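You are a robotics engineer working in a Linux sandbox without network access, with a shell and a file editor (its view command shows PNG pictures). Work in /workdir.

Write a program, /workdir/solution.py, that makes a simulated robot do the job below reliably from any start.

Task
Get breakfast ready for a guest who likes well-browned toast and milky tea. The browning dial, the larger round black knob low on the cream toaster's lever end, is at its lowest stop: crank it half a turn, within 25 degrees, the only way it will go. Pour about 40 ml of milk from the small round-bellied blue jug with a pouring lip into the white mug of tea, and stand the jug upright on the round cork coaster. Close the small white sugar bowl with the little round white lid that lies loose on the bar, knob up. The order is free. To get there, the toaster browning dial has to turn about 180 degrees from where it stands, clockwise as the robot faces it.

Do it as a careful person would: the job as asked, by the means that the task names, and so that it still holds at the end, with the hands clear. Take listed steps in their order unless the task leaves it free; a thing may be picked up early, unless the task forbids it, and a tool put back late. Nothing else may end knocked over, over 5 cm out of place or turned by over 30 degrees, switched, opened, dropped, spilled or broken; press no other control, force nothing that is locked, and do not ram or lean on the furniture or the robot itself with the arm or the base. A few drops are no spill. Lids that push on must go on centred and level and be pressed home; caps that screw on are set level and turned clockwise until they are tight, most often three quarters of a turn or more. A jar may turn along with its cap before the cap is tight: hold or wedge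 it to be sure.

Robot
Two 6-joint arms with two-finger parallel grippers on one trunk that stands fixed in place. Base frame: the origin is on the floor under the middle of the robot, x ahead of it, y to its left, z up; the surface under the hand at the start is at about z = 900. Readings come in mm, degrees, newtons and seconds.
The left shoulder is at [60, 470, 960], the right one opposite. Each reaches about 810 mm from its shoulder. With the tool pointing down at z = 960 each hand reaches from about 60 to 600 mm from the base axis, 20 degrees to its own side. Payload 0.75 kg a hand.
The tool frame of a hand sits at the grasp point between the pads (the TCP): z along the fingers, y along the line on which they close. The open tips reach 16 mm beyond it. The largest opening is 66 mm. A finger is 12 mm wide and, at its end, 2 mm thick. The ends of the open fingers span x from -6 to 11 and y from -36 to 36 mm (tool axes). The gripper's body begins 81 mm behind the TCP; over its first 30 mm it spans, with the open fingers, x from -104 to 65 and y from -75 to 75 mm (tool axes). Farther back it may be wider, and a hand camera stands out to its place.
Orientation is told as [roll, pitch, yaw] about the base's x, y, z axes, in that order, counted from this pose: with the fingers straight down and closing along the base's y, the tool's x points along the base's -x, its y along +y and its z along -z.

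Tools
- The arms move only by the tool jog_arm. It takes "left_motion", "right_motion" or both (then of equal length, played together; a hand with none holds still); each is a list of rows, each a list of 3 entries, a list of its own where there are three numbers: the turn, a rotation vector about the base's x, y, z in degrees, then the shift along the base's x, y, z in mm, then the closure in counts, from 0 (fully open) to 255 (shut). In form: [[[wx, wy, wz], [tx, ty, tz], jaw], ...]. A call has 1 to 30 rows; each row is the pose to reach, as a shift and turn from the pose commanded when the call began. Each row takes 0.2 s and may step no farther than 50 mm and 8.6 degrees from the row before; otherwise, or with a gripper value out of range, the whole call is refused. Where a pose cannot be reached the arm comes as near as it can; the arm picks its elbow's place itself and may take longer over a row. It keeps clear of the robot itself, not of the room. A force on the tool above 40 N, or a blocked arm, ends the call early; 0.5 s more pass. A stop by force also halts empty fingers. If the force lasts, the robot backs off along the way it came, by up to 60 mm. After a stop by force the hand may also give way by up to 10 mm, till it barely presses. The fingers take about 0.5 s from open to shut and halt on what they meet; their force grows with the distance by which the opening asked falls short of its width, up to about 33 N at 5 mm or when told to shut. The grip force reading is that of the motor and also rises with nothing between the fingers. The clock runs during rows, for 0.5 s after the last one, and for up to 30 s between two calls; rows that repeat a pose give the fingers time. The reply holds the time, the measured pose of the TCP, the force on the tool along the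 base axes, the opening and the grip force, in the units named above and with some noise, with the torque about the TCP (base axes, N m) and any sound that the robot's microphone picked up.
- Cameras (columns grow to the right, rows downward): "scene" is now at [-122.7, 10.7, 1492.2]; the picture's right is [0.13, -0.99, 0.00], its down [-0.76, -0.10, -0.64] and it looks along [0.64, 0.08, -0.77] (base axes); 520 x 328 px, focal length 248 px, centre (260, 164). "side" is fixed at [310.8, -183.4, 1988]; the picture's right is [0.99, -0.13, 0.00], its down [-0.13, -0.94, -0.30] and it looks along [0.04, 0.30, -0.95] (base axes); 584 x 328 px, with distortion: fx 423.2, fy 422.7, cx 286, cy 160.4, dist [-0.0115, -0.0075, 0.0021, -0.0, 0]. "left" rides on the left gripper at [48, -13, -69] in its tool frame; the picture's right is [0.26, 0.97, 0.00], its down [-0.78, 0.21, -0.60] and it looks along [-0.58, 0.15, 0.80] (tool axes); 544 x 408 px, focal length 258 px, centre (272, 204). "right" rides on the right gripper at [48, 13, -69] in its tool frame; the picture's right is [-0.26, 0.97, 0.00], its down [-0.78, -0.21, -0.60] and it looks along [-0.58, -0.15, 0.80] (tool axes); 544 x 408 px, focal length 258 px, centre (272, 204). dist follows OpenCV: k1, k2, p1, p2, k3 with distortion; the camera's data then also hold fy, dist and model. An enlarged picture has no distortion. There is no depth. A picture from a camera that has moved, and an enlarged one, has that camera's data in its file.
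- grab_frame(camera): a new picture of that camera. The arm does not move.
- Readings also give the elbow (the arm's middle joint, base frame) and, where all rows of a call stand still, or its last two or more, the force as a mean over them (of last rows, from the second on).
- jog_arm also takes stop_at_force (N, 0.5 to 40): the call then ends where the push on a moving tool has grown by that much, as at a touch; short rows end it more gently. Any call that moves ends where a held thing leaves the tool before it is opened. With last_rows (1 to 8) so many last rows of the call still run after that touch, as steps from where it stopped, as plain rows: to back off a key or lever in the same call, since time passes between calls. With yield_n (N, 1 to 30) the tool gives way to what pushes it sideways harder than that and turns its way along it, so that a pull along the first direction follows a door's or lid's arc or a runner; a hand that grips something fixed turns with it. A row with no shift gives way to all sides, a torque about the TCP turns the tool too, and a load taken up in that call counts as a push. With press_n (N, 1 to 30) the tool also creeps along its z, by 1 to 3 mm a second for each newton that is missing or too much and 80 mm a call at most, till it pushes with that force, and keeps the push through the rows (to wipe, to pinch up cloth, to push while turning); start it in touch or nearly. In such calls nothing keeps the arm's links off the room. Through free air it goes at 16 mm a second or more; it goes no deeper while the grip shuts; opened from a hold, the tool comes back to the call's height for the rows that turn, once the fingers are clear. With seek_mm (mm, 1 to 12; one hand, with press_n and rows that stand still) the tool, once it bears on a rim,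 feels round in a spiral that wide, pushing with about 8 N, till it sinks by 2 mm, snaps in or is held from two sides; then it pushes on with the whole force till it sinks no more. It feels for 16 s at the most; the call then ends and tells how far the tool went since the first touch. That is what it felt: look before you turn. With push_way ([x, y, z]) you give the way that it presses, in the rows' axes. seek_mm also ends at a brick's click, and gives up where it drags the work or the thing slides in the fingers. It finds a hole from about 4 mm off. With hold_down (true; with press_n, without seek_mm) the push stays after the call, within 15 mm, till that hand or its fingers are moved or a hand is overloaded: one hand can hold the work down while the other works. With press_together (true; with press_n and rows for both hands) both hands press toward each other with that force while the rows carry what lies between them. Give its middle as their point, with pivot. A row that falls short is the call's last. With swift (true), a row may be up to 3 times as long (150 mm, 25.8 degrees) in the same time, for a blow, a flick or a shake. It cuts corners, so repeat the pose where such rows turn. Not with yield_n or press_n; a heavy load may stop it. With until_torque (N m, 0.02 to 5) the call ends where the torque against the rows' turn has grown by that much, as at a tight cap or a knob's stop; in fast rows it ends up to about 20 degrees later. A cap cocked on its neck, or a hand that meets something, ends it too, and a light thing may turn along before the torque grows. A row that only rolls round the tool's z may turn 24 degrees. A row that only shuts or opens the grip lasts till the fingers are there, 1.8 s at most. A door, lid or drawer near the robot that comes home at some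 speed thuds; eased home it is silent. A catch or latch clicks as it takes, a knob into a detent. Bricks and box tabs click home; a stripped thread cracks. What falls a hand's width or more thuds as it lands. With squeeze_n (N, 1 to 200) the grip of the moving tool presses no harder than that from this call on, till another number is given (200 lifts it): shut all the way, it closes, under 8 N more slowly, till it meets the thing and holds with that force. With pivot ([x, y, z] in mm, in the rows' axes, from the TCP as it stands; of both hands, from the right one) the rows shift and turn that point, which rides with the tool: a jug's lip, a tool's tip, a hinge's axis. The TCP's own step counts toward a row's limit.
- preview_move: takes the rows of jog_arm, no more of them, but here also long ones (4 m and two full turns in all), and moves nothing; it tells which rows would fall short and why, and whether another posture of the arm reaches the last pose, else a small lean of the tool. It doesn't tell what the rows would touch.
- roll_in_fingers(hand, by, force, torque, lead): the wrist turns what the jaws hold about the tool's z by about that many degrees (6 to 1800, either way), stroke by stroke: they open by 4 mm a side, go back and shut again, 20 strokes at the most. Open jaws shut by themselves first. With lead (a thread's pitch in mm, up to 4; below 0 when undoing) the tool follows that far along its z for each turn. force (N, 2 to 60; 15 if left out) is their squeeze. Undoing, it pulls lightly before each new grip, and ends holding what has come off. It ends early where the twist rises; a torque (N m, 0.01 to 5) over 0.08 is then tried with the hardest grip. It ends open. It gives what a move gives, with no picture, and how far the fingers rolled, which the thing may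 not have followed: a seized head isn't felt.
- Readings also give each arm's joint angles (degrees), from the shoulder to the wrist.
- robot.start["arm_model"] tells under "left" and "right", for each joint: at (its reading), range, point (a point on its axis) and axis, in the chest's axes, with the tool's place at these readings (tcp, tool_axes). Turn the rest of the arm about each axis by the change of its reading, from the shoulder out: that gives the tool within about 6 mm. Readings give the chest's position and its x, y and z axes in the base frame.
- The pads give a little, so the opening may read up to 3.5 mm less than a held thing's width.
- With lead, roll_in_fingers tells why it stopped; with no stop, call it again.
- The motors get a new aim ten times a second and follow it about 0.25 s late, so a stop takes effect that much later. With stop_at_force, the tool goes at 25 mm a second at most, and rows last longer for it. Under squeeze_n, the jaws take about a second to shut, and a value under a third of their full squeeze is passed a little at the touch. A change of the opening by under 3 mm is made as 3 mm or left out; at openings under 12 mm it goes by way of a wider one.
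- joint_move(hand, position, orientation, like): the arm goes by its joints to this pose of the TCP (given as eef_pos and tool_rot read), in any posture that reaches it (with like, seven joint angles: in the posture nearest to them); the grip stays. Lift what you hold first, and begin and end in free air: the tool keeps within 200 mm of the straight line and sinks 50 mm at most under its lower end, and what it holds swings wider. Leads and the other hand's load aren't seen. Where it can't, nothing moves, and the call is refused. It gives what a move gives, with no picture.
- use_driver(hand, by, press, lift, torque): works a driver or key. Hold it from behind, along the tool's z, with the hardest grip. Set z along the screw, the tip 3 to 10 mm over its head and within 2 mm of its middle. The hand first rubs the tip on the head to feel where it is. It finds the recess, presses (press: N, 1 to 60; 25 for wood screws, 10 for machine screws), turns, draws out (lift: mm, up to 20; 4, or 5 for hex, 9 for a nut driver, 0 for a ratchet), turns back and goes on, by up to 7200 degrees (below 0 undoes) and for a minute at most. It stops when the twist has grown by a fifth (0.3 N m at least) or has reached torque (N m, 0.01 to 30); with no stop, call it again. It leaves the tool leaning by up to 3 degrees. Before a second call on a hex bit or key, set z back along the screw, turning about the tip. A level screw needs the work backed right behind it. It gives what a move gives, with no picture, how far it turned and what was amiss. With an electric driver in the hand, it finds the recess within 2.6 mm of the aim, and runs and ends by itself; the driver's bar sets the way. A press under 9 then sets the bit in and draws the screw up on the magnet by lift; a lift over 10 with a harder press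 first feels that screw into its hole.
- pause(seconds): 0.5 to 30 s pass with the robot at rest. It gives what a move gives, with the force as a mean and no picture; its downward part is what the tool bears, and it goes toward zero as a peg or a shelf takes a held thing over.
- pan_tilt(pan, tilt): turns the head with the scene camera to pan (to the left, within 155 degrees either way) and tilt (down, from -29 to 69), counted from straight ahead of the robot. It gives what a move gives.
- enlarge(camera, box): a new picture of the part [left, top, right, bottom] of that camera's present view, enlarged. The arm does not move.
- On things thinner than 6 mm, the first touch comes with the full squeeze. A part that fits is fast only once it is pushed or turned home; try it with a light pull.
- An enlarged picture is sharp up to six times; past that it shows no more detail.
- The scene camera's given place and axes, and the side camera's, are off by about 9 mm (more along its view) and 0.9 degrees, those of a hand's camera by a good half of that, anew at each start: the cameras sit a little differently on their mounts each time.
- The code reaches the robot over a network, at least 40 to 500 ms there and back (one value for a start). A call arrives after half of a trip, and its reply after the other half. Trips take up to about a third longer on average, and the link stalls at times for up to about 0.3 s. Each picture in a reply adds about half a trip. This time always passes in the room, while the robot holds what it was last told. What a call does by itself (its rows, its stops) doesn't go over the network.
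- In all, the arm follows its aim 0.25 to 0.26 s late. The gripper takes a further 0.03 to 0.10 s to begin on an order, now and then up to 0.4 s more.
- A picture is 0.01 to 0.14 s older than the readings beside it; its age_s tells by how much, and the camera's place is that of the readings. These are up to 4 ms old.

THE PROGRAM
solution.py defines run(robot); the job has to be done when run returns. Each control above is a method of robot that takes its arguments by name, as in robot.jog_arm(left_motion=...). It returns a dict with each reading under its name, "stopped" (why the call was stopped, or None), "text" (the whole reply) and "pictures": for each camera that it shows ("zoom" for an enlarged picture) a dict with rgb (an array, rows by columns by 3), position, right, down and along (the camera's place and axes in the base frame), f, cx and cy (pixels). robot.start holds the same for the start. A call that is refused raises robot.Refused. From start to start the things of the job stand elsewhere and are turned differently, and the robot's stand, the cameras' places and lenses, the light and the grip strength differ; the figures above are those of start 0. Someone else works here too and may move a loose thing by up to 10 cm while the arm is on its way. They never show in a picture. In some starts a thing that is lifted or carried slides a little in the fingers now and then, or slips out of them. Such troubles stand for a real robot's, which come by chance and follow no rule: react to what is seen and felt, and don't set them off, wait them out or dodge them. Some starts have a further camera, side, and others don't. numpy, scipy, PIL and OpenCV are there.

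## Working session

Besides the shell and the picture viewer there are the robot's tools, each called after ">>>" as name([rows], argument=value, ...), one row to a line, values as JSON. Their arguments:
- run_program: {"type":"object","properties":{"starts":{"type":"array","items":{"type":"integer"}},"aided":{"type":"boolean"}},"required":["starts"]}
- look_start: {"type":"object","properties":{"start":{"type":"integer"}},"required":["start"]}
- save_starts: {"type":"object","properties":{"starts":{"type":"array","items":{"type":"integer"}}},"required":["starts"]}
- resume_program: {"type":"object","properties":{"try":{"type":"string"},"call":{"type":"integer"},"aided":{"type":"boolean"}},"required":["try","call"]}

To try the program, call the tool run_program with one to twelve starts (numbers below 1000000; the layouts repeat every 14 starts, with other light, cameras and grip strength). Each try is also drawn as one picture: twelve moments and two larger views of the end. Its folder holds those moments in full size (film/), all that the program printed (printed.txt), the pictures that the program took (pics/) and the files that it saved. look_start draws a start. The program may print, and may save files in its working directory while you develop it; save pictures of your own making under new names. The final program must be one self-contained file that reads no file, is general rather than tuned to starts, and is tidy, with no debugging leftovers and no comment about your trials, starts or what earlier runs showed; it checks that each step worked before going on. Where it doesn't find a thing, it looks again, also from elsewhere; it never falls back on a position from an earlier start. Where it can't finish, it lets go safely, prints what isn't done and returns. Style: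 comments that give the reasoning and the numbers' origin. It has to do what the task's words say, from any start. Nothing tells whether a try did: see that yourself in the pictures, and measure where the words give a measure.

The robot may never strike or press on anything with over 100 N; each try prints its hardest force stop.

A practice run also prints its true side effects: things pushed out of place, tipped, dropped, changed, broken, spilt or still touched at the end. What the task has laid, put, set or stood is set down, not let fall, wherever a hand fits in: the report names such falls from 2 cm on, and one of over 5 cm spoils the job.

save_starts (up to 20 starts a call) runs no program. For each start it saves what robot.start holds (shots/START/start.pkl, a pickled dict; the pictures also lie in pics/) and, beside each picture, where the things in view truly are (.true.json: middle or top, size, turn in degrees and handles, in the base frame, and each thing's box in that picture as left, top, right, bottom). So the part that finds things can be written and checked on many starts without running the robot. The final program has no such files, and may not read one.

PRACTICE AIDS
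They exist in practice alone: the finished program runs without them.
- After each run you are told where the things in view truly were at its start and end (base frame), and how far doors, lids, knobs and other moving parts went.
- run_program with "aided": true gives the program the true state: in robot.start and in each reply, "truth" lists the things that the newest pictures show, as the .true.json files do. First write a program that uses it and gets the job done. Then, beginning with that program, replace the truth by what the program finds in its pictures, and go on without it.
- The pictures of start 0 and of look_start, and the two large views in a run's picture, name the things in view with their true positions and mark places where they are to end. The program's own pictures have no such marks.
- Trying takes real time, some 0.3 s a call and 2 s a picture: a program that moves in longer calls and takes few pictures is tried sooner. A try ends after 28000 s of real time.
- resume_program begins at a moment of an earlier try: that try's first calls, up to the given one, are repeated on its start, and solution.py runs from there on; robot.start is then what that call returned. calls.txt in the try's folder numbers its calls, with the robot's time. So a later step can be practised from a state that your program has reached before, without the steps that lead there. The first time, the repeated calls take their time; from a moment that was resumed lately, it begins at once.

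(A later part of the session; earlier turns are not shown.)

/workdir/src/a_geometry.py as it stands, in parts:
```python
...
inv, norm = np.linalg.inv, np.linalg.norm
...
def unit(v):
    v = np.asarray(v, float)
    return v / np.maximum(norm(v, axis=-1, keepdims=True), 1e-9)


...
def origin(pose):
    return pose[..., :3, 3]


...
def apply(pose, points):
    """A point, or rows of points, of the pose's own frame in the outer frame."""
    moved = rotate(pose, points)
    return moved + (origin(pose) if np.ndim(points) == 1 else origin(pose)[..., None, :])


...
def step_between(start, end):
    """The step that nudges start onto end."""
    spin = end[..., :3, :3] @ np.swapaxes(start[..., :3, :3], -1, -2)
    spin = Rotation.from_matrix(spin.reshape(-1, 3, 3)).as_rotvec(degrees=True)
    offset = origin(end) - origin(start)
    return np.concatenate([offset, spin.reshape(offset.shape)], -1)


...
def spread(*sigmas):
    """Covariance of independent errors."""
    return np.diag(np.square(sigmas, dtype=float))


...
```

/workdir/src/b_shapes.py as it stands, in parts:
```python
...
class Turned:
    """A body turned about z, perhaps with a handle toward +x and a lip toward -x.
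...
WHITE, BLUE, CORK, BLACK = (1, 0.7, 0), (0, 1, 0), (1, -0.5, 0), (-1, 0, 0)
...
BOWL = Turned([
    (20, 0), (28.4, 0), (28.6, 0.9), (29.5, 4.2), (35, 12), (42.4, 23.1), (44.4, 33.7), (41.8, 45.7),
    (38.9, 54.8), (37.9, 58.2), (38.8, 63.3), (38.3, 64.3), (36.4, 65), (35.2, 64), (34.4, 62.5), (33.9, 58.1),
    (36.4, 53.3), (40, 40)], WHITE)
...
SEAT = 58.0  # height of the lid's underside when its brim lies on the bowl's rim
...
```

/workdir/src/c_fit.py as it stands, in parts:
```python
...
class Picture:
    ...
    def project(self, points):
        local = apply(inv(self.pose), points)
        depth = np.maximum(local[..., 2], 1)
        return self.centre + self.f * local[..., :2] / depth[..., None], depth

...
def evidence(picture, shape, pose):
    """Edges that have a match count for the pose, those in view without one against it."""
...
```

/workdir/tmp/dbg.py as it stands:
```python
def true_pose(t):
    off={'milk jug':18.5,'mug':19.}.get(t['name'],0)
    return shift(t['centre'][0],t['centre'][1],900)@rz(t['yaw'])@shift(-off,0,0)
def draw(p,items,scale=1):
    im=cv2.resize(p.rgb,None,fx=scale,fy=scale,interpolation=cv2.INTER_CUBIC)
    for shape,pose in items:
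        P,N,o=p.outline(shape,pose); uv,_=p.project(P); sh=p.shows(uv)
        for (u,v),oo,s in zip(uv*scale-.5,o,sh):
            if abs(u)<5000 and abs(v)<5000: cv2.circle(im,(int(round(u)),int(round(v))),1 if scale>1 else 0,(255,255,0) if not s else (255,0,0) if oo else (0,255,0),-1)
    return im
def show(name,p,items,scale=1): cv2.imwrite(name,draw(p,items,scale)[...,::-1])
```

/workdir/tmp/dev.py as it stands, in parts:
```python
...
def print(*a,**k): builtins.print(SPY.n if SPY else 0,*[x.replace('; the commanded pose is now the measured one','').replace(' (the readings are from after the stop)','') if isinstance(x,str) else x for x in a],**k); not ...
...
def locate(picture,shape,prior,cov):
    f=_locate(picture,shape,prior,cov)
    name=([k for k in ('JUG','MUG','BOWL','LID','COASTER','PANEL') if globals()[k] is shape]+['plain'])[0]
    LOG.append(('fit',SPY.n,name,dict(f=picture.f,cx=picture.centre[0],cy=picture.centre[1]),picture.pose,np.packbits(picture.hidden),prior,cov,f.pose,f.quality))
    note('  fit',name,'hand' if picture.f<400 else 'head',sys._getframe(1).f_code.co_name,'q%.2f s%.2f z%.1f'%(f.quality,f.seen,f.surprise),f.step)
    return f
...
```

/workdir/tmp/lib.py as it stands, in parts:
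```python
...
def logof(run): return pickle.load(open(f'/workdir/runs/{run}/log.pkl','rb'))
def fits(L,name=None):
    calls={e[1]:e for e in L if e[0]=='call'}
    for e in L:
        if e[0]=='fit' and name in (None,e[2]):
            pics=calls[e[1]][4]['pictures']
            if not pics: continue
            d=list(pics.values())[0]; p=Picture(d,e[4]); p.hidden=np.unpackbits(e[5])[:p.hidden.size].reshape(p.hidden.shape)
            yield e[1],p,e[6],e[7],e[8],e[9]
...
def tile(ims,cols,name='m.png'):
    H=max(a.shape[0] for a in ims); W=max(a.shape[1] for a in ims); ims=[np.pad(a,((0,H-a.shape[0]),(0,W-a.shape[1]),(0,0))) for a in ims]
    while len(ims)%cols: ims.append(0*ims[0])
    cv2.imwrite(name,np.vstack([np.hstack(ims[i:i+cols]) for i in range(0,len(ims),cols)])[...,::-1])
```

```bash
cd /workdir; cat src/g_milk.py
```

```text
# -------------------------------------------------------------------- milk

def neck_grip(dip, aside):
    """The tool's pose on the jug: the fingers dip by `dip` and point `aside` degrees off the lip's way.

    The belly (75 mm) is wider than the hand opens, the neck (58 mm) is not. At
    a height of 89 the pads bear on both sides of the waist, so the jug can't swing.
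    """
    return shift(0, 0, 89) @ pointing(180 + aside, dip) @ shift(-3, 0, -2)


class Hold:
    """One arm's hold of the jug; grip is the jug's pose in the tool frame."""

    # Dips, and the angles off the lip at which the fingers then pass handle and lip by 3 mm or more.
    ANGLES = [(dip, side * aside) for dip, asides in ((55, (0, 25, 48, 140, 180)), (45, (0, 25, 47, 140, 160)),
                                                      (35, (0, 30, 140, 180)), (25, (0, 22)))
              for aside in asides for side in ((1, -1) if aside % 180 else (1,))]

    def __init__(self, arm, dip, aside, grip=None):
        self.arm, self.dip, self.aside = arm, dip, aside
        self.grip = inv(neck_grip(dip, aside)) if grip is None else grip
        self.tool = inv(self.grip)
        self.way = pointing(180 + aside, min(dip, 38))[:3, 2]  # just steep enough to pass over the handle


LIP = np.array([-39.0, 0, 100])
BORE = 33.9  # the mug's inner radius where the tea stands
# What the jug can hold (ml) at a tilt, reckoned from its inner profile.
TILTS, HOLDS_ML = np.array([(40, 185), (45, 168), (50, 145), (55, 119), (60, 91), (65, 65), (70, 41), (75, 22),
                            (80, 8), (86, 0)]).T
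DRY_TILT = 48  # the jug would have to be well over half full to run at this tilt


def pouring(mug, azimuth, skew, tilt):
    """The jug's pose when tilted toward `azimuth`, with its lip `skew` degrees off that way.

    The lip is 11 mm short of the mug's middle, since the stream runs forward,
    and so high that the jug's shoulder passes the rim by 15 mm.
    """
    height = MUG.height + np.interp(tilt, (30, 40, 50, 60, 70), (68, 49, 36, 26, 22))
    return shift(*origin(mug)) @ rz(azimuth) @ shift(-11, 0, height) @ ry(tilt) @ rz(180 + skew) @ shift(*-LIP)


def tea_level(picture, mug):
    """Height of the tea in the mug: the topmost edge on the far inner wall. None if it doesn't show.

    Clear tea makes a darker step there and milky tea a paler one, so any change of tone counts.
    """
    heights = np.arange(48, 89, 0.25)
    around = shift(*origin(mug)) @ rz(bearing(origin(mug) - picture.eye) + around_zero(68, 3))
    wall = apply(around, [(BORE, 0, height) for height in heights])
    ray = picture.eye - wall
    at_rim = wall + ray * ((mug[2, 3] + MUG.height - wall[..., 2]) / ray[..., 2])[..., None]
    pixels, _ = picture.project(wall)
    shown = picture.shows(pixels) & (norm((at_rim - origin(mug))[..., :2], axis=-1) < BORE - 2)
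    shown = np.logical_and.accumulate(shown[:, ::-1], 1)[:, ::-1]  # in view all the way down from the rim
    tones = picture.sample(pixels)
    change, shown, heights = tones[:, 6:] - tones[:, :-6], shown[:, :-6], heights[3:-3]
    strength = np.array([norm(np.median(change[column, i], 0)) if column.sum() >= 10 else np.nan
                         for i, column in enumerate(shown.T)])
    edges = np.flatnonzero(strength > 0.06)  # the bare wall gives under 0.035, the tea's edge 0.1 to 0.4
    if not len(edges) or edges[-1] < 8 or np.isnan(strength[edges[-1] - 8]):
        return None
    near = slice(edges[-1] - 8, edges[-1] + 4)
    return heights[near][np.flatnonzero(strength[near] > strength[near].max() / 2)[-1]] - 1  # the edge is 2 mm wide


def effort(ease):
    """What a step with that much room costs in a plan; an easy one costs 1."""
    return 1 + (np.clip(16 - ease, 0, 20) / 6) ** 2 + 30 * (ease < 0) + 1000 * (ease < -4)


class Milk:
    """Pours the milk and stands the jug on the coaster.

    Often no one hold reaches jug, mug and coaster. The jug is then set down on
    the way and taken anew, perhaps by the other hand. Choices are compared by
    their ease: the least room to any limit of the arm or to any thing, in
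    degrees or steps of about 2 mm.
    """

    name = "the milk"
    AMOUNT = 40
    CENTRED = 14  # the jug's foot is wholly on the coaster up to 23 mm off its middle

    def __init__(self, bar):
        self.bar, self.jug, self.mug, self.coaster = bar, bar.jug, bar.mug, bar.coaster
        self.holds = [Hold(arm, *angles) for arm in bar.arms for angles in Hold.ANGLES]
        self.first_level, self.poured = None, 0.0
        self.clear_view = None  # the poses of mug and camera at the last look with empty hands
        self.tilt = DRY_TILT  # the steepest so far

    # Planning

    def ease(self, hold, tools, ignore=()):
        q = hold.arm.solve(tools, 1)
        ease = hold.arm.slack(q)
        fine = ease > -4
        ease[fine] = np.minimum(ease[fine], self.bar.clearance(hold.arm, q[fine], hold.grip, self.jug, ignore) / 1.5)
        return ease

    def effort_at(self, hold, places):
        """Of taking or leaving the jug at each of these poses."""
        moves = (np.eye(4), shift(*(-60 * hold.way)), shift(0, 0, 25))
        ease = self.ease(hold, np.stack([places @ move @ hold.tool for move in moves]), [self.coaster]).min(0)
        return effort(ease) + 0.03 * abs(hold.dip - 45)  # at 45 the hand's camera sees the jug best

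    def best_pour(self, hold):
        """Effort, azimuth and skew of the best way to pour with this hold.

        Tilting a little beside the lip turns the fingers outward and so gains
        reach; up to 35 degrees the lip is still the rim's lowest part.
        """
        if abs(hold.aside) > 90:  # from the lip's side the hand would be in the mug's way
            return np.inf, 0, 0
        azimuth, skew = grid(np.arange(0, 360, 10), np.sign(hold.aside) * np.array([0, 10, 20, 27, 33])).T
        jugs = np.stack([pouring(self.mug.pose, azimuth, skew, tilt) for tilt in (DRY_TILT, 58, 70, 82)])
        handle = apply(self.mug.pose, [(46, 0, 78), (58, 0, 77), (68, 0, 66)])
        centres = apply(jugs, self.jug.spheres[:, :3])
        over_handle = (norm(centres[..., None, :] - handle, axis=-1).min(-1) - self.jug.spheres[:, 3]).min(-1)
        ease = np.minimum(self.ease(hold, jugs @ hold.tool, [self.mug]), over_handle / 1.5 - 1).min(0)
        efforts = effort(ease) + (skew / 18) ** 2 - 0.002 * ease
        best = efforts.argmin()
        return efforts[best], azimuth[best], skew[best]

    def places(self):
        """Poses to set the jug down at: on the coaster, and on bare spots in among the job's things."""
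        others = [thing.pose for thing in self.bar.things if thing.pose is not None and thing is not self.jug]
        among = [thing.pose[:2, 3] for thing in self.bar.things if thing.seen and thing is not self.bar.toaster]
        hull = cv2.convexHull(np.float32(among))
        spots = [shift(x, y, COUNTER) for x, y in grid(np.arange(280, 640, 40), around_zero(480, 40))
                 if cv2.pointPolygonTest(hull, (x, y), True) > -10
                 and apart(np.array(others), shift(x, y, 0)).min() > 105]
        spots = [shift(*apply(self.coaster.pose, [0, 0, COASTER.height]))] + spots[::len(spots) // 30 + 1]
        return np.concatenate([spot @ rz(np.arange(0, 360, 15)) for spot in spots])

    def outlook(self, places):
        """The effort still to come with the jug standing at each place: after the pour, and before it."""
        table = np.array([self.effort_at(hold, places) for hold in self.holds])

        def relayed(efforts):
            for _ in range(2):
                efforts = np.minimum(efforts, (table + (table + efforts).min(1, keepdims=True)).min(0))
            return efforts

        after = relayed(np.where(apart(places, self.coaster.pose) < 1, 0, np.inf))
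        if self.enough():
            return after, after
        pours = np.array([self.best_pour(hold)[0] for hold in self.holds])
        return after, relayed((table + (pours + (table + after).min(1))[:, None]).min(0))

    def options(self, hold, places, after, before):
        """With the jug in this hold: the effort of pouring now, and of setting it down first."""
        row = self.effort_at(hold, places)
        return np.inf if self.enough() else self.best_pour(hold)[0] + (row + after).min(), (row + before).min()

    # Measuring

    def enough(self):
        return self.poured > self.AMOUNT - 6

    def measure(self, camera, most=np.inf):
        """Reads from the tea's rise how much is poured; False if the reading fails or can't be true."""
        picture = self.bar.confirm(camera, self.mug)
        if not picture:
            return False
        if not any(arm.held for arm in self.bar.arms):
            self.clear_view = self.mug.pose, picture.pose
        elif self.clear_view and apart(self.mug.pose, self.clear_view[0]) < 6:
            # The mug stands still, but the arm's shadow can pull its fit off by 3 mm, which is 10 ml.
            self.mug.pose, picture.pose = self.clear_view
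        level = tea_level(picture, self.mug.pose)
        if not level:
            return False
        self.first_level = self.first_level or level
        poured = (level - self.first_level) * np.pi * BORE ** 2 / 1000
        plausible = self.poured - 8 < poured < self.poured + most
        if plausible:
            self.poured = poured
        return plausible

    def out_of_view(self, arm, pose, eye):
        """The nearest pose at which hand and jug leave the mug's mouth open to the head camera."""
        offsets = grid(around_zero(125, 25), around_zero(125, 25), [0, 40, 80])
        q = arm.solve(shift(*offsets.T) @ pose)
        centres, radii = arm.spheres(q, arm.grip, self.jug.spheres)
        mouth = apply(self.mug.pose, [0, 0, MUG.height])
        free = (norm(np.cross(centres - mouth, unit(eye - mouth)), axis=-1) - radii).min(-1)
        room = np.minimum(arm.slack(q) - 10, self.bar.clearance(arm, q, arm.grip, self.jug) - 15)
        return shift(*offsets[np.argmax(np.minimum(free, 35) - 0.1 * norm(offsets, axis=1) - 999 * (room < 0))]) @ pose

    # Doing

    def next_tilt(self):
        """Aims a little short. Until milk is seen to run, no step can give more than 30 ml."""
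        wanted = 0.85 * (self.AMOUNT - self.poured) if self.poured > 5 else 30
        return max(np.interp(wanted - np.interp(self.tilt, TILTS, HOLDS_ML), -HOLDS_ML, TILTS), self.tilt + 0.7)

    def pour(self, hold):
        bar, arm = self.bar, hold.arm
        _, azimuth, skew = self.best_pour(hold)

        def tool(tilt):
            return pouring(self.mug.pose, azimuth, skew, tilt) @ inv(arm.grip)

        def hover():
            """So high that the jug's foot is above the mug's rim."""
            return arm.raised(tool(DRY_TILT), 38)

        def tip(end, pace):
            tilts = np.linspace(lean(arm.pose @ arm.grip), end, 10)[1:]
            arm.follow(arm.solve(tool(tilts)), pace)

        def rise():
            if lean(arm.pose @ arm.grip) > DRY_TILT + 3:
                tip(DRY_TILT, 15)
            arm.glide(hover(), 10)

        def look(most):
            bar.check_grip(arm)
            camera = bar.head()
            bar.watch_load(arm, camera)
            if not self.measure(camera, most):
                rise()
                bar.travel(arm, self.out_of_view(arm, hover(), camera.whole.eye))
                if not self.measure(bar.head()):
                    raise Trouble("the tea's level is not to be seen")
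                return False
            return True

        # The jug comes upright, with the wrist where it will be for the pour.
        upright = rz(bearing(hover()[:3, 2]) - bearing(hold.tool[:3, 2])) @ hold.tool
        upright = shift(*(arm.wrist(hover()) - arm.wrist(upright))) @ upright
        upright = arm.raised(upright, COUNTER + 205 - upright[2, 3])
        bar.carry(arm, upright)
        bar.check_grip(arm)
        bar.watch_load(arm, bar.head())
        try:
            bar.travel(arm, hover())
            in_place = look(8)
            for _ in range(12):
                if self.poured > self.AMOUNT - 2 or self.tilt >= TILTS[-1]:
                    break
                if not in_place:
                    bar.travel(arm, hover())
                    bar.check_grip(arm)
                if lean(arm.pose @ arm.grip) < DRY_TILT + 3:
                    arm.glide(tool(DRY_TILT), 6)
                    arm.settle(tool(DRY_TILT), apply(arm.grip, LIP), 1.5)
                    tip(max(DRY_TILT, self.tilt - 3), 8)
                tilt, before = self.next_tilt(), self.tilt
                tip(tilt, 4)
                arm.send([arm.aim] * 8)  # 2 s for the stream to end
                self.tilt = max(lean(arm.pose @ arm.grip), before + 0.5)
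                in_place = look(np.interp(before, TILTS, HOLDS_ML) - np.interp(tilt, TILTS, HOLDS_ML) + 12)
        finally:
            if arm.width > 10:
                if apart(arm.pose @ arm.grip @ shift(*LIP), self.mug.pose) < 30:
                    rise()
                bar.travel(arm, upright)

    def set_down(self, hold, place):
        bar, arm = self.bar, hold.arm
        on_coaster = apart(place, self.coaster.pose) < 1
        bar.carry(arm, arm.raised(place @ inv(arm.grip), 30))
        bar.check_grip(arm)
        camera = bar.head()
        bar.watch_load(arm, camera)
        if on_coaster and bar.confirm(camera, self.coaster):
            place[:2, 3] = self.coaster.pose[:2, 3]
        bar.leave(arm, place)

    def lack(self):
        """What is still to be done, by a new look; empty if nothing."""
        self.bar.need(self.jug, self.mug, self.coaster)
        self.measure(self.bar.head())
        if not self.enough() and self.tilt < TILTS[-1]:
            return f"only {max(self.poured, 0):.0f} ml of milk are in the tea"
        return "the jug is not on the coaster" * bool(apart(self.jug.pose, self.coaster.pose) > self.CENTRED)

    def do(self, allowed=None):
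        """Takes the jug once, pours if that is due, and sets it down; if given, only at allowed places."""
        bar, jug, places = self.bar, self.jug, self.places()
        after, before = self.outlook(places)
        if allowed:
            after, before = (np.where(allowed(places), efforts, np.inf) for efforts in (after, before))
        efforts = [self.effort_at(hold, jug.pose[None])[0] for hold in self.holds]
        efforts = [first + min(self.options(hold, places, after, before)) if first < 1000 else np.inf
                   for hold, first in zip(self.holds, efforts)]
        if min(efforts) > 1000:
            raise Blocked("the hands can't bring the jug to both the mug and the coaster")
        hold = self.holds[np.argmin(efforts)]
        bar.take(hold.arm, jug, lambda: jug.pose @ hold.tool, rotate(jug.pose, hold.way), (52, 63))
        hold = Hold(hold.arm, hold.dip, hold.aside, hold.arm.grip)
        now, later = self.options(hold, places, after, before)
        if now < later + 1:
            self.pour(hold)
            bar.check_grip(hold.arm)
            hold = Hold(hold.arm, hold.dip, hold.aside, hold.arm.grip)
        efforts = self.effort_at(hold, places) + (after if now < later + 1 else before)
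        self.set_down(hold, places[efforts.argmin()] if efforts.min() < 1000 else bar.taken_from)
```

```bash
cd /workdir; cat src/h_dial.py src/i_lid.py src/z_run.py; cat tmp/dev.py tmp/lib.py tmp/m6.py tmp/h8.py tmp/h1.py
```

```text
# -------------------------------------------------------------------- dial

class Dial:
    """Turns the browning dial in strokes, and reads its white mark after each.

    The dial is only 38 mm above the bar, too low for a level hand. So the fingers
    dip by 30 degrees, the most at which the hand stays clear of the toaster's
    lever, and the hand swings on a cone about the dial's axis.
    """

    name = "the dial"
    GOAL, NEAR_ENOUGH = 180, 8  # the task allows 25
    DIP, GAP = 30, 2.0  # gap: from the fingers' upper corners to the toaster
    ROLLS = np.arange(-30, 36, 5)  # farther round, the hand comes within 10 mm of the bar

    def __init__(self, bar, milk):
        self.bar, self.toaster, self.milk = bar, bar.toaster, milk
        self.mark, self.turned = None, 0.0

    def tool(self, roll, back=0):
        """The way back rises steeply, to lift the wrist over what stands behind it."""
        axis = self.toaster.pose @ shift(0, 0, DIAL_HEIGHT) @ rx(roll)
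        return axis @ shift(-self.GAP - 0.7 * back, 0, 1 + 0.7 * back) @ pointing(0, self.DIP) @ shift(1.1, 0, -16)

    def plan(self):
        """The best free stroke: its first and last roll, the roll to come and go at, the arm and its wrist's bend."""
        plans = []
        for arm in self.bar.arms:
            for bent in (-1, 1):
                q = arm.solve(np.stack([self.tool(self.ROLLS, back) for back in (0, 10, 35, 70)]), bent)
                ease = np.minimum(arm.slack(q) + 3, self.bar.clearance(arm, q, ignore=[self.toaster]))
                for i, j in zip(*np.triu_indices(len(self.ROLLS), 3)):
                    entry = i + ease[:, i:j + 1].min(0).argmax()
                    least = min(ease[:2, i:j + 1].min(), ease[:, entry].min())
                    strokes = np.ceil(self.GOAL / (self.ROLLS[j] - self.ROLLS[i]))
                    if least > 7:
                        plans.append((min(least, 16) - 3 * strokes, *self.ROLLS[[i, j, entry]], arm, bent))
        return plans and max(plans, key=lambda plan: plan[0])[1:]

    def read_mark(self, picture):
        """Follows the white line that runs from 3 to 10 mm out on the dial's face."""
        angles = np.arange(0, 360, 2)
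        face = self.toaster.pose @ shift(-DIAL_DEPTH, 0, DIAL_HEIGHT)
        pixels, _ = picture.project(apply(face @ rx(angles), [(0, 0, r) for r in np.arange(4.5, 9)]))
        light = np.sort(picture.sample(pixels)[..., 0] - 9 * ~picture.shows(pixels), 1)[:, 1:-1].mean(1)
        light = np.maximum(light - np.median(light), 0)
        if light.max() < 0.15:  # even in the hand's shadow it gives 0.4
            raise Trouble("the dial's mark is not to be seen")
        off = wrap(angles - angles[light.argmax()])
        mark = angles[light.argmax()] + np.average(off, weights=light ** 2 * (abs(off) < 25))
        if self.mark is not None:
            self.turned += wrap(mark - self.mark)
        self.mark = mark

    def swing(self, arm, start, end, back, pace):
        if abs(end - start) > 1:
            arm.follow(arm.solve(self.tool(np.linspace(start, end, 13)[1:], back)), pace)

    def lack(self):
        return f"the dial has turned {self.turned:.0f} degrees" * bool(abs(self.GOAL - self.turned) > self.NEAR_ENOUGH)

    def do(self):
        bar = self.bar
        bar.need(self.toaster)
        plan = self.plan()
        if not plan:
            # The hand is 180 wide, and the jug's handle stands 75 off its axis.
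            if not bar.jug.seen or abs(bar.jug.pose[1, 3] - self.toaster.pose[1, 3]) > 180:
                raise Blocked("there is no room for a hand at the dial")
            bar.need(bar.mug, bar.coaster)
            self.milk.do(lambda places: abs(places[:, 1, 3] - self.toaster.pose[1, 3]) > 190)
            return
        first, last, entry, arm, bent = plan
        bar.travel(arm, self.tool(entry, 110), bent)
        arm.set_jaw(AJAR)
        for back in (45, 10):
            bar.expect(arm, self.toaster)
            arm.glide(self.tool(entry, back), 10)
        self.read_mark(bar.expect(arm, self.toaster))
        roll = entry
        for _ in range(16):
            if not self.lack():
                break
            rest = self.GOAL - self.turned
            stroke = rest / np.ceil(abs(rest) / (last - first + 3))
            start = (first + last - stroke) / 2
            self.swing(arm, roll, start, 10, 25)
            bar.expect(arm, self.toaster)
            arm.glide(self.tool(start), 5)
            bar.expect(arm, self.toaster)
            arm.settle(self.tool(start), (0, 0, 12))
            arm.set_jaw(SHUT)
            roll = start + stroke * (arm.width > 12)  # narrower, the fingers have missed the dial
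            self.swing(arm, start, roll, 0, 18)
            arm.set_jaw(AJAR)
            arm.glide(self.tool(roll, 10), 8)
            self.read_mark(bar.expect(arm, self.toaster))
        self.swing(arm, roll, entry, 10, 25)
        bar.withdraw(arm)


# --------------------------------------------------------------------- lid

class Lid:
    """Takes the lid by its knob and sets it into the sugar bowl, whose mouth is 1.4 mm wider all round."""

    name = "the lid"

    def __init__(self, bar):
        self.bar, self.lid, self.bowl = bar, bar.lid, bar.bowl

    def seat(self):
        return shift(*apply(self.bowl.pose, [0, 0, SEAT]))

    def tool(self, azimuth, dip):
        """The knob's widest part, at a height of 30.5, lies 7 mm behind the fingers' ends."""
        return shift(0, 0, 30.5) @ pointing(azimuth, dip) @ shift(-3, 0, -9)

    def best(self, arm, place, dip):
        """Ease and azimuth of the best way for that hand to stand over that place."""
        azimuths = np.arange(-180, 180, 10)
        tools = shift(*origin(place)) @ self.tool(azimuths, dip)
        q = arm.solve(np.stack([tools, tools @ shift(0, 0, -100)]), 1)
        ease = np.minimum(np.minimum(arm.slack(q), 30), self.bar.clearance(arm, q, ignore=[self.lid])).min(0)
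        ease = ease - 0.03 * abs(q[0, :, 3]) - 0.03 * abs(q[0, :, 5])  # the wrist is truest near its middle
        return ease.max(), azimuths[ease.argmax()]

    def plan(self):
        plans = []
        for arm in self.bar.arms:
            for dip in (50, 60, 70, 80):
                (take, first), (leave, second) = (self.best(arm, place, dip) for place in (self.lid.pose, self.seat()))
                plans.append((min(take, leave) - 0.1 * abs(dip - 65), arm, dip, first, second))
        ease, *plan = max(plans, key=lambda plan: plan[0])
        if ease < -3:
            raise Blocked("no hand reaches both the lid and the sugar bowl")
        return plan

    def lack(self):
        """A lid that rests on the rim with its flange stands 3.5 mm too high and leans by 5 degrees."""
        bar = self.bar
        bar.need(self.lid, self.bowl)
        if apart(self.lid.pose, self.bowl.pose) > 45:
            return "the lid is not on the sugar bowl"
        camera = bar.head()
        picture = bar.confirm(camera, self.bowl)
        if picture:
            picture.hidden[3:-3, 3:-3], picture.gradients = 0, {}
            fit = locate(bar.screen(picture, self.lid, self.seat()), LID, self.seat(), camera.doubt(self.seat(), 4, 1) + spread(0, 0, 2, 3, 3, 0))
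            offset = norm(np.cross(fit.step[:3], unit(origin(fit.pose) - picture.eye)))
            if offset > 2.8 or lean(fit.pose) > 3.5:
                return "the lid lies askew on the sugar bowl"
        return ""

    def do(self):
        bar, lid = self.bar, self.lid
        arm, dip, first, second = self.plan()
        tool = self.tool(first, dip)
        bar.take(arm, lid, lambda: shift(*origin(lid.pose)) @ tool, tool[:3, 2], (12, 24))

        def place():
            return self.seat() @ rz(second + 90 - bearing(inv(arm.grip)[:3, 1]))

        def above(height, aside=0):
            return shift(*rotate(rz(second), [-0.4 * abs(aside), aside, height])) @ place() @ inv(arm.grip)

        # The lid hides what is under it, so the hand first looks at the bowl from beside it.
        sides = arm.solve(np.array([above(25, aside) for aside in (-70, 70)]))
        room = np.minimum(arm.slack(sides), bar.clearance(arm, sides, arm.grip, lid, [self.bowl]))
        bar.travel(arm, arm.true(sides[room.argmax()]))
        bar.check_grip(arm)
        bar.expect(arm, self.bowl)
        arm.glide(above(22), 10)
        bar.check_grip(arm)
        bar.confirm(bar.head(), self.bowl)
        bar.sight(arm, self.bowl, 0.05)
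        bar.leave(arm, place())


# --------------------------------------------------------------- the whole job

def work(bar, job):
    """Works at a job till a look shows it done. Tells what it still lacks, and whether a hand was put to it."""
    lack, worked = f"{job.name} could not be checked", False
    for tries_left in reversed(range(7)):  # the milk alone may need three holds
        try:
            lack = job.lack()
            if not lack or not tries_left:
                break
            job.do()
        except Blocked as blocked:
            return f"{lack} ({blocked})", worked
        except Trouble as trouble:
            print(f"Trouble with {job.name}: {trouble}.")
            bar.let_go()
        worked = True
        bar.update()
    return lack, worked


def run(robot):
    bar = Bar(robot)
    milk = Milk(bar)
    dial = Dial(bar, milk)
    with suppress(Trouble):
        bar.begin()
    for _ in range(3):  # later rounds check that all still holds, and retry what was blocked
        # The dial comes first, since the coaster often lies in front of it.
        lacks, worked = zip(*[work(bar, job) for job in (dial, milk, Lid(bar))])
        if not any(worked):
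            break
    if any(lacks):
        print(f"Not done: {'; '.join(filter(None, lacks))}.")
    else:
        print(f"Done: dial turned {dial.turned:.0f} degrees, {milk.poured:.0f} ml poured, jug and lid in place.")
import pickle, time, builtins, traceback
np.set_printoptions(suppress=True,linewidth=220,precision=1,legacy='1.25')
LOG=[]; _detail=open('detail.txt','w',buffering=1)
def note(*a): builtins.print(SPY.n if SPY else 0,*a,file=_detail)
def print(*a,**k): builtins.print(SPY.n if SPY else 0,*[x.replace('; the commanded pose is now the measured one','').replace(' (the readings are from after the stop)','') if isinstance(x,str) else x for x in a],**k); note('>>',*a)
class Spy:
    def __init__(s,r): s.r=r; s.start=r.start; s.Refused=r.Refused; s.n=0; s.t=0; s.real={}
    def __getattr__(s,name):
        def f(**k):
            t0=time.time(); r=getattr(s.r,name)(**k); s.n+=1; s.real[name]=s.real.get(name,0)+time.time()-t0; s.t=r.get('t',s.t)
            if r.get('stopped'): note('STOPPED',r['stopped'])
            if 'heard' in r['text']: note([l for l in r['text'].split('\n') if 'heard' in l])
            LOG.append(('call',s.n,name,k,{a:b for a,b in r.items() if a not in('truth',)})); return r
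        return f
SPY=None
_locate=locate
def locate(picture,shape,prior,cov):
    f=_locate(picture,shape,prior,cov)
    name=([k for k in ('JUG','MUG','BOWL','LID','COASTER','PANEL') if globals()[k] is shape]+['plain'])[0]
    LOG.append(('fit',SPY.n,name,dict(f=picture.f,cx=picture.centre[0],cy=picture.centre[1]),picture.pose,np.packbits(picture.hidden),prior,cov,f.pose,f.quality))
    note('  fit',name,'hand' if picture.f<400 else 'head',sys._getframe(1).f_code.co_name,'q%.2f s%.2f z%.1f'%(f.quality,f.seen,f.surprise),f.step)
    return f
import sys
def spy(cls,name,after,loud=False):
    old=getattr(cls,name)
    def new(self,*a,**k):
        r=old(self,*a,**k); (print if loud else note)(name,*after(self,r,*a,**k)); return r
    setattr(cls,name,new)
spy(Arm,'settle',lambda s,r,pose,point=(0,0,0),w=1:(apply(s.pose,point)-apply(pose,point),step_between(pose,s.pose)[3:]))
spy(Arm,'touch_down',lambda s,r,pose:(step_between(pose,s.pose),))
spy(Arm,'set_jaw',lambda s,r,j:(j,s.width))
spy(Arm,'calibrate',lambda s,r:(r,step_between(s.mount,s.camera)))
spy(Dial,'read_mark',lambda s,r,p:(round(s.mark),round(s.turned)))
spy(Dial,'plan',lambda s,r:(r and (r[:3],r[3].side,r[4]),))
spy(Lid,'plan',lambda s,r:(r[0].side,r[1:]))
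spy(Milk,'measure',lambda s,r,*a:(r,s.first_level,'ml %.1f tilt %.1f'%(s.poured,s.tilt)))
_take=Bar.take
def take(self,arm,thing,tool,way,w):
    g=inv(thing.pose)@tool(); print('take',thing.name,arm.side,origin(thing.pose)[:2],'dip',round(lean(g)-90),'aside',round(wrap(bearing(g[:3,2])-180))); _take(self,arm,thing,tool,way,w); note('grip vs plan',step_between(inv(g),arm.grip))
Bar.take=take
_pour=Milk.pour
def pour(self,hold):
    print('pour',np.array(self.best_pour(hold))); _pour(self,hold); print('poured %.1f tilt %.1f'%(self.poured,self.tilt))
Milk.pour=pour
_tl=tea_level
def tea_level(p,m):
    r=_tl(p,m); LOG.append(('tea',SPY.n,p.pose,np.packbits(p.hidden),m,r)); note('  tea',r); return r
spy(Bar,'travel',lambda s,r,arm,goal,bent=1:(arm.side,step_between(goal,arm.pose),'clear',s.clearance(arm,arm.q,arm.grip,arm.held).round()))
spy(Bar,'update',lambda s,r:[(t.name,t.seen,None if t.pose is None else origin(t.pose)) for t in s.things])
spy(Bar,'begin',lambda s,r:[(t.name,t.seen,None if t.pose is None else origin(t.pose)) for t in s.things])
_run=run
def devrun(robot,body):
    global SPY
    SPY=Spy(robot); t=time.time()
    try: body(SPY)
    finally: pickle.dump(LOG,open('log.pkl','wb')); print('robot t',round(SPY.t),'real',round(time.time()-t),'cpu',round(time.process_time()))
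def run(robot): devrun(robot,_run)
import sys, json, glob, pickle, time
for _f in sorted(glob.glob('/workdir/src/[a-y]_*.py')): exec(compile(open(_f).read(),_f,'exec'))
np.set_printoptions(suppress=True,linewidth=200,precision=2)
def load(f):
    p=json.load(open(f[:-4]+'.json')); p['rgb']=cv2.imread(f)[...,::-1].copy(); return p
def truth(s):
    T={}
    for f in glob.glob(f'/workdir/shots/{s%14}/pics/*.true.json'):
        for t in json.load(open(f))['things']: T.setdefault(t['name'],t)
    return T
exec(open('/workdir/tmp/dbg.py').read())
def logof(run): return pickle.load(open(f'/workdir/runs/{run}/log.pkl','rb'))
def fits(L,name=None):
    calls={e[1]:e for e in L if e[0]=='call'}
    for e in L:
        if e[0]=='fit' and name in (None,e[2]):
            pics=calls[e[1]][4]['pictures']
            if not pics: continue
            d=list(pics.values())[0]; p=Picture(d,e[4]); p.hidden=np.unpackbits(e[5])[:p.hidden.size].reshape(p.hidden.shape)
            yield e[1],p,e[6],e[7],e[8],e[9]
def plot(series,title='',W=520,H=400,line=False):
    im=np.full((H,W,3),255,np.uint8); X=np.concatenate([s[0] for s in series]); Y=np.concatenate([s[1] for s in series])
    x0,x1,y0,y1=X.min(),X.max()+1e-6,Y.min(),Y.max()+1e-6
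    f=lambda x,y:(int(45+(x-x0)/(x1-x0)*(W-60)),int(H-25-(y-y0)/(y1-y0)*(H-45)))
    def ticks(a,b):
        st=10**np.floor(np.log10((b-a)/4)); st*=[1,2,5,10][np.searchsorted([1.5,3,7],(b-a)/5/st)]; return np.arange(np.ceil(a/st),b/st)*st
    for t in ticks(x0,x1): cv2.line(im,f(t,y0),f(t,y1),(225,)*3); cv2.putText(im,'%g'%t,(f(t,y0)[0]-10,H-8),0,.38,(0,0,0))
    for t in ticks(y0,y1): cv2.line(im,f(x0,t),f(x1,t),(225,)*3); cv2.putText(im,'%.3g'%t,(3,f(x0,t)[1]+4),0,.38,(0,0,0))
    for x,y,c,fill in series:
        if line and len(x)>1: cv2.polylines(im,[np.array([f(a,b) for a,b in zip(x,y)])],False,c,1,cv2.LINE_AA)
        if fill is not None:
            for a,b in zip(x,y): cv2.circle(im,f(a,b),3,c,-1 if fill else 1,cv2.LINE_AA)
    cv2.putText(im,title,(60,14),0,.5,(0,0,0)); return im
def tile(ims,cols,name='m.png'):
    H=max(a.shape[0] for a in ims); W=max(a.shape[1] for a in ims); ims=[np.pad(a,((0,H-a.shape[0]),(0,W-a.shape[1]),(0,0))) for a in ims]
    while len(ims)%cols: ims.append(0*ims[0])
    cv2.imwrite(name,np.vstack([np.hstack(ims[i:i+cols]) for i in range(0,len(ims),cols)])[...,::-1])
from lib import *
KNOB=Turned([(0.1,20.6),(5.9,20.6),(5.1,23.7),(7.5,26.6),(9.8,30.5),(8.4,34.5),(5.1,36),(0,36)],WHITE)
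for run in ['011_start0','011_start9','011_start11']+['013_start%d'%s for s in (15,16,17,18,19,20,21,22,24,26,27)]:
    L=logof(run); F=[f for f in fits(L,'BOWL') if f[1].f>400 and f[5]>0.6]
    out=[]
    for n,p,prior,cov,pose,q in (F[0],F[-1]):
        seen=p.shows(p.project(p.outline(BOWL,pose)[0])[0]).mean()
        p.hidden[3:-3,3:-3]=0; p.gradients={}
        seat=pose@shift(0,0,SEAT); ray=np.r_[unit(origin(seat)-p.eye),0,0,0]; c=spread(7,7,3.5,.9,.9,1.5)+256*np.outer(ray,ray)
        f=locate(p,LID,seat,c)
        P,N,o=p.outline(LID,f.pose,1.0); k=apply(inv(f.pose),P)[:,2]>21; pix,dep=p.project(P[k]); sc=p.f/dep.mean()
        miss,clear=nearest_edges(p,pix,N[k],0*o[k]>0,LID.tint,max(2,1.5*sc))
        b=Fit(p,BOWL,pose,pose,c,(1,1))
        out.append(f'{n}: bowl q{q:.2f} s{seen:.2f} unmasked {b.quality:.2f} lid q{f.quality:.2f} knob {np.mean(clear*(abs(miss)/sc<.8)):.2f}')
    print(run,' | '.join(out))
from h1 import *
for s in map(int,sys.argv[1:]) if sys.argv[1:] else range(14):
    bar=fake(s); m=Milk(bar); out=[]; t0=time.time()
    for t in bar.things: t.seen=True
    for step in range(5):
        if m.enough() and apart(bar.jug.pose,bar.coaster.pose)<5: break
        P=m.places(); after,before=m.outlook(P)
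        E=[m.effort_at(h,bar.jug.pose[None])[0] for h in m.holds]
        E2=[f+min(m.options(h,P,after,before)) if f<1000 else np.inf for h,f in zip(m.holds,E)]
        i=np.argmin(E2); h=m.holds[i]; now,later=m.options(h,P,after,before); po=now<later+1
        row=m.effort_at(h,P); k=(row+(after if po else before)).argmin()
        out.append(f"{h.arm.side[0]} {h.dip}/{h.aside} e{E[i]:.1f} "+("pour(%.1f az%d sk%d) "%m.best_pour(h) if po else "")+f"-> {origin(P[k]).round().astype(int)} e{row[k]:.1f}")
        bar.jug.pose=P[k]
        if po: m.poured=40
    print(s,len(P)//24,'%.0fs'%(time.time()-t0),' | '.join(out),flush=True)
from lib import *
def fake(s):
    class R: start=pickle.load(open(f'/workdir/shots/{s%14}/start.pkl','rb'))
    bar=Bar(R); T=truth(s)
    for t,n in zip(bar.things,('mug','milk jug','sugar bowl','toaster browning dial','sugar bowl lid','coaster')):
        t.pose=true_pose(T[n]) if t is not bar.toaster else shift(T[n]['centre'][0]+6,T[n]['centre'][1],900)
    return bar
if __name__=='__main__':
  phi=np.arange(-50,61,10)
  print(phi)
  for s in (0,1,2,3,5,7):
    bar=fake(s); arm=bar.arms[0]
    for d in (25,30):
      tools=bar.toaster.pose@shift(0,0,38)@rx(phi)@shift(-2.5,0,1)@pointing(0,d)@shift(1.1,0,-16)
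      for bent in (1,-1):
        q=arm.solve(tools,bent)
        print(s,d,bent,'slack',arm.slack(q).round().astype(int),'q4',q[:,3].round().astype(int),'q6',q[:,5].round().astype(int)[[0,5,-1]])
      c,r=arm.spheres(q); print('   floor',(c[:,:,2]-r-900).min(1).round())
```

```bash
cd /workdir/tmp; cat > n1.py <<'E'
from lib import *
CLOSED=Turned([(20, 0), (28.4, 0), (28.6, 0.9), (29.5, 4.2), (35, 12), (42.4, 23.1), (44.4, 33.7), (41.8, 45.7),
    (38.9, 54.8), (37.9, 58.2), (38.8, 63.3)]+[(r,z+SEAT) for r,z in [(38.9, 8.6), (38.3, 10.3), (30.1, 13.5),
    (18.1, 17.3), (8.2, 19.5), (5.9, 20.6), (5.1, 23.7), (7.5, 26.6), (9.8, 30.5), (8.4, 34.5), (5.1, 36),(0, 36)]],WHITE)
ims=[]
for run in ['011_start0','011_start9','011_start11']+['013_start%d'%s for s in (15,16,17,18,19,20,21,22,24,26,27)]:
    L=logof(run); F=[f for f in fits(L,'BOWL') if f[1].f>400 and f[5]>0.6]
    out=[]
    for n,p,prior,cov,pose,q in (F[0],F[-1]):
        p.hidden[3:-3,3:-3]=0; p.gradients={}
        ray=np.r_[unit(origin(prior)-p.eye),0,0,0]; c=spread(7,7,3.5,.9,.9,1.5)+256*np.outer(ray,ray)
        s=''
        for S in (BOWL,CLOSED):
            f=locate(p,S,prior,c); s+=f' q{f.quality:.2f} e{evidence(p,S,f.pose):.0f} d{norm(np.cross(step_between(pose,f.pose)[:3],ray[:3])):.1f}'
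        out.append(f'{n}:{s}')
        if len(ims)<16:
            c0=p.project(apply(pose,[0,0,45]))[0].astype(int); ims.append(p.rgb[max(c0[1]-120,0):c0[1]+120,max(c0[0]-120,0):c0[0]+120])
    print(run,' | '.join(out))
tile(ims,6)
E
python3 n1.py
```

```text
011_start0 12: q0.72 e75 d0.0 q0.63 e55 d0.7 | 267: q0.37 e9 d0.9 q0.63 e53 d0.6
011_start9 12: q0.81 e94 d0.0 q0.70 e59 d0.8 | 279: q0.43 e23 d0.2 q0.78 e74 d0.2
011_start11 14: q0.85 e102 d0.0 q0.68 e64 d0.8 | 358: q0.53 e29 d0.6 q0.75 e75 d0.2
013_start15 12: q0.82 e95 d0.0 q0.48 e31 d0.1 | 831: q0.45 e22 d0.6 q0.73 e73 d0.3
013_start16 12: q0.89 e111 d0.0 q0.67 e66 d0.7 | 283: q0.51 e23 d0.6 q0.77 e77 d0.1
013_start17 13: q0.90 e97 d0.0 q0.60 e59 d0.4 | 525: q0.51 e20 d0.1 q0.73 e68 d0.3
013_start18 12: q0.97 e117 d0.0 q0.61 e53 d0.9 | 593: q0.54 e32 d0.2 q0.85 e87 d0.3
013_start19 12: q0.76 e89 d0.0 q0.56 e54 d0.8 | 303: q0.56 e54 d0.1 q0.40 e25 d0.0
013_start20 12: q0.73 e80 d0.0 q0.65 e55 d0.7 | 370: q0.54 e42 d0.0 q0.38 e14 d0.2
013_start21 12: q0.83 e93 d0.0 q0.59 e52 d0.3 | 693: q0.46 e8 d0.6 q0.74 e66 d0.9
013_start22 14: q0.86 e100 d0.0 q0.58 e53 d0.7 | 584: q0.49 e32 d0.1 q0.76 e72 d0.1
013_start24 12: q0.71 e77 d0.0 q0.55 e50 d0.7 | 294: q0.41 e19 d0.0 q0.66 e61 d0.2
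013_start26 12: q0.84 e95 d0.0 q0.66 e58 d0.5 | 339: q0.48 e20 d0.3 q0.80 e79 d0.3
013_start27 14: q0.93 e112 d0.0 q0.65 e57 d0.9 | 364: q0.47 e20 d0.0 q0.66 e60 d0.1
```

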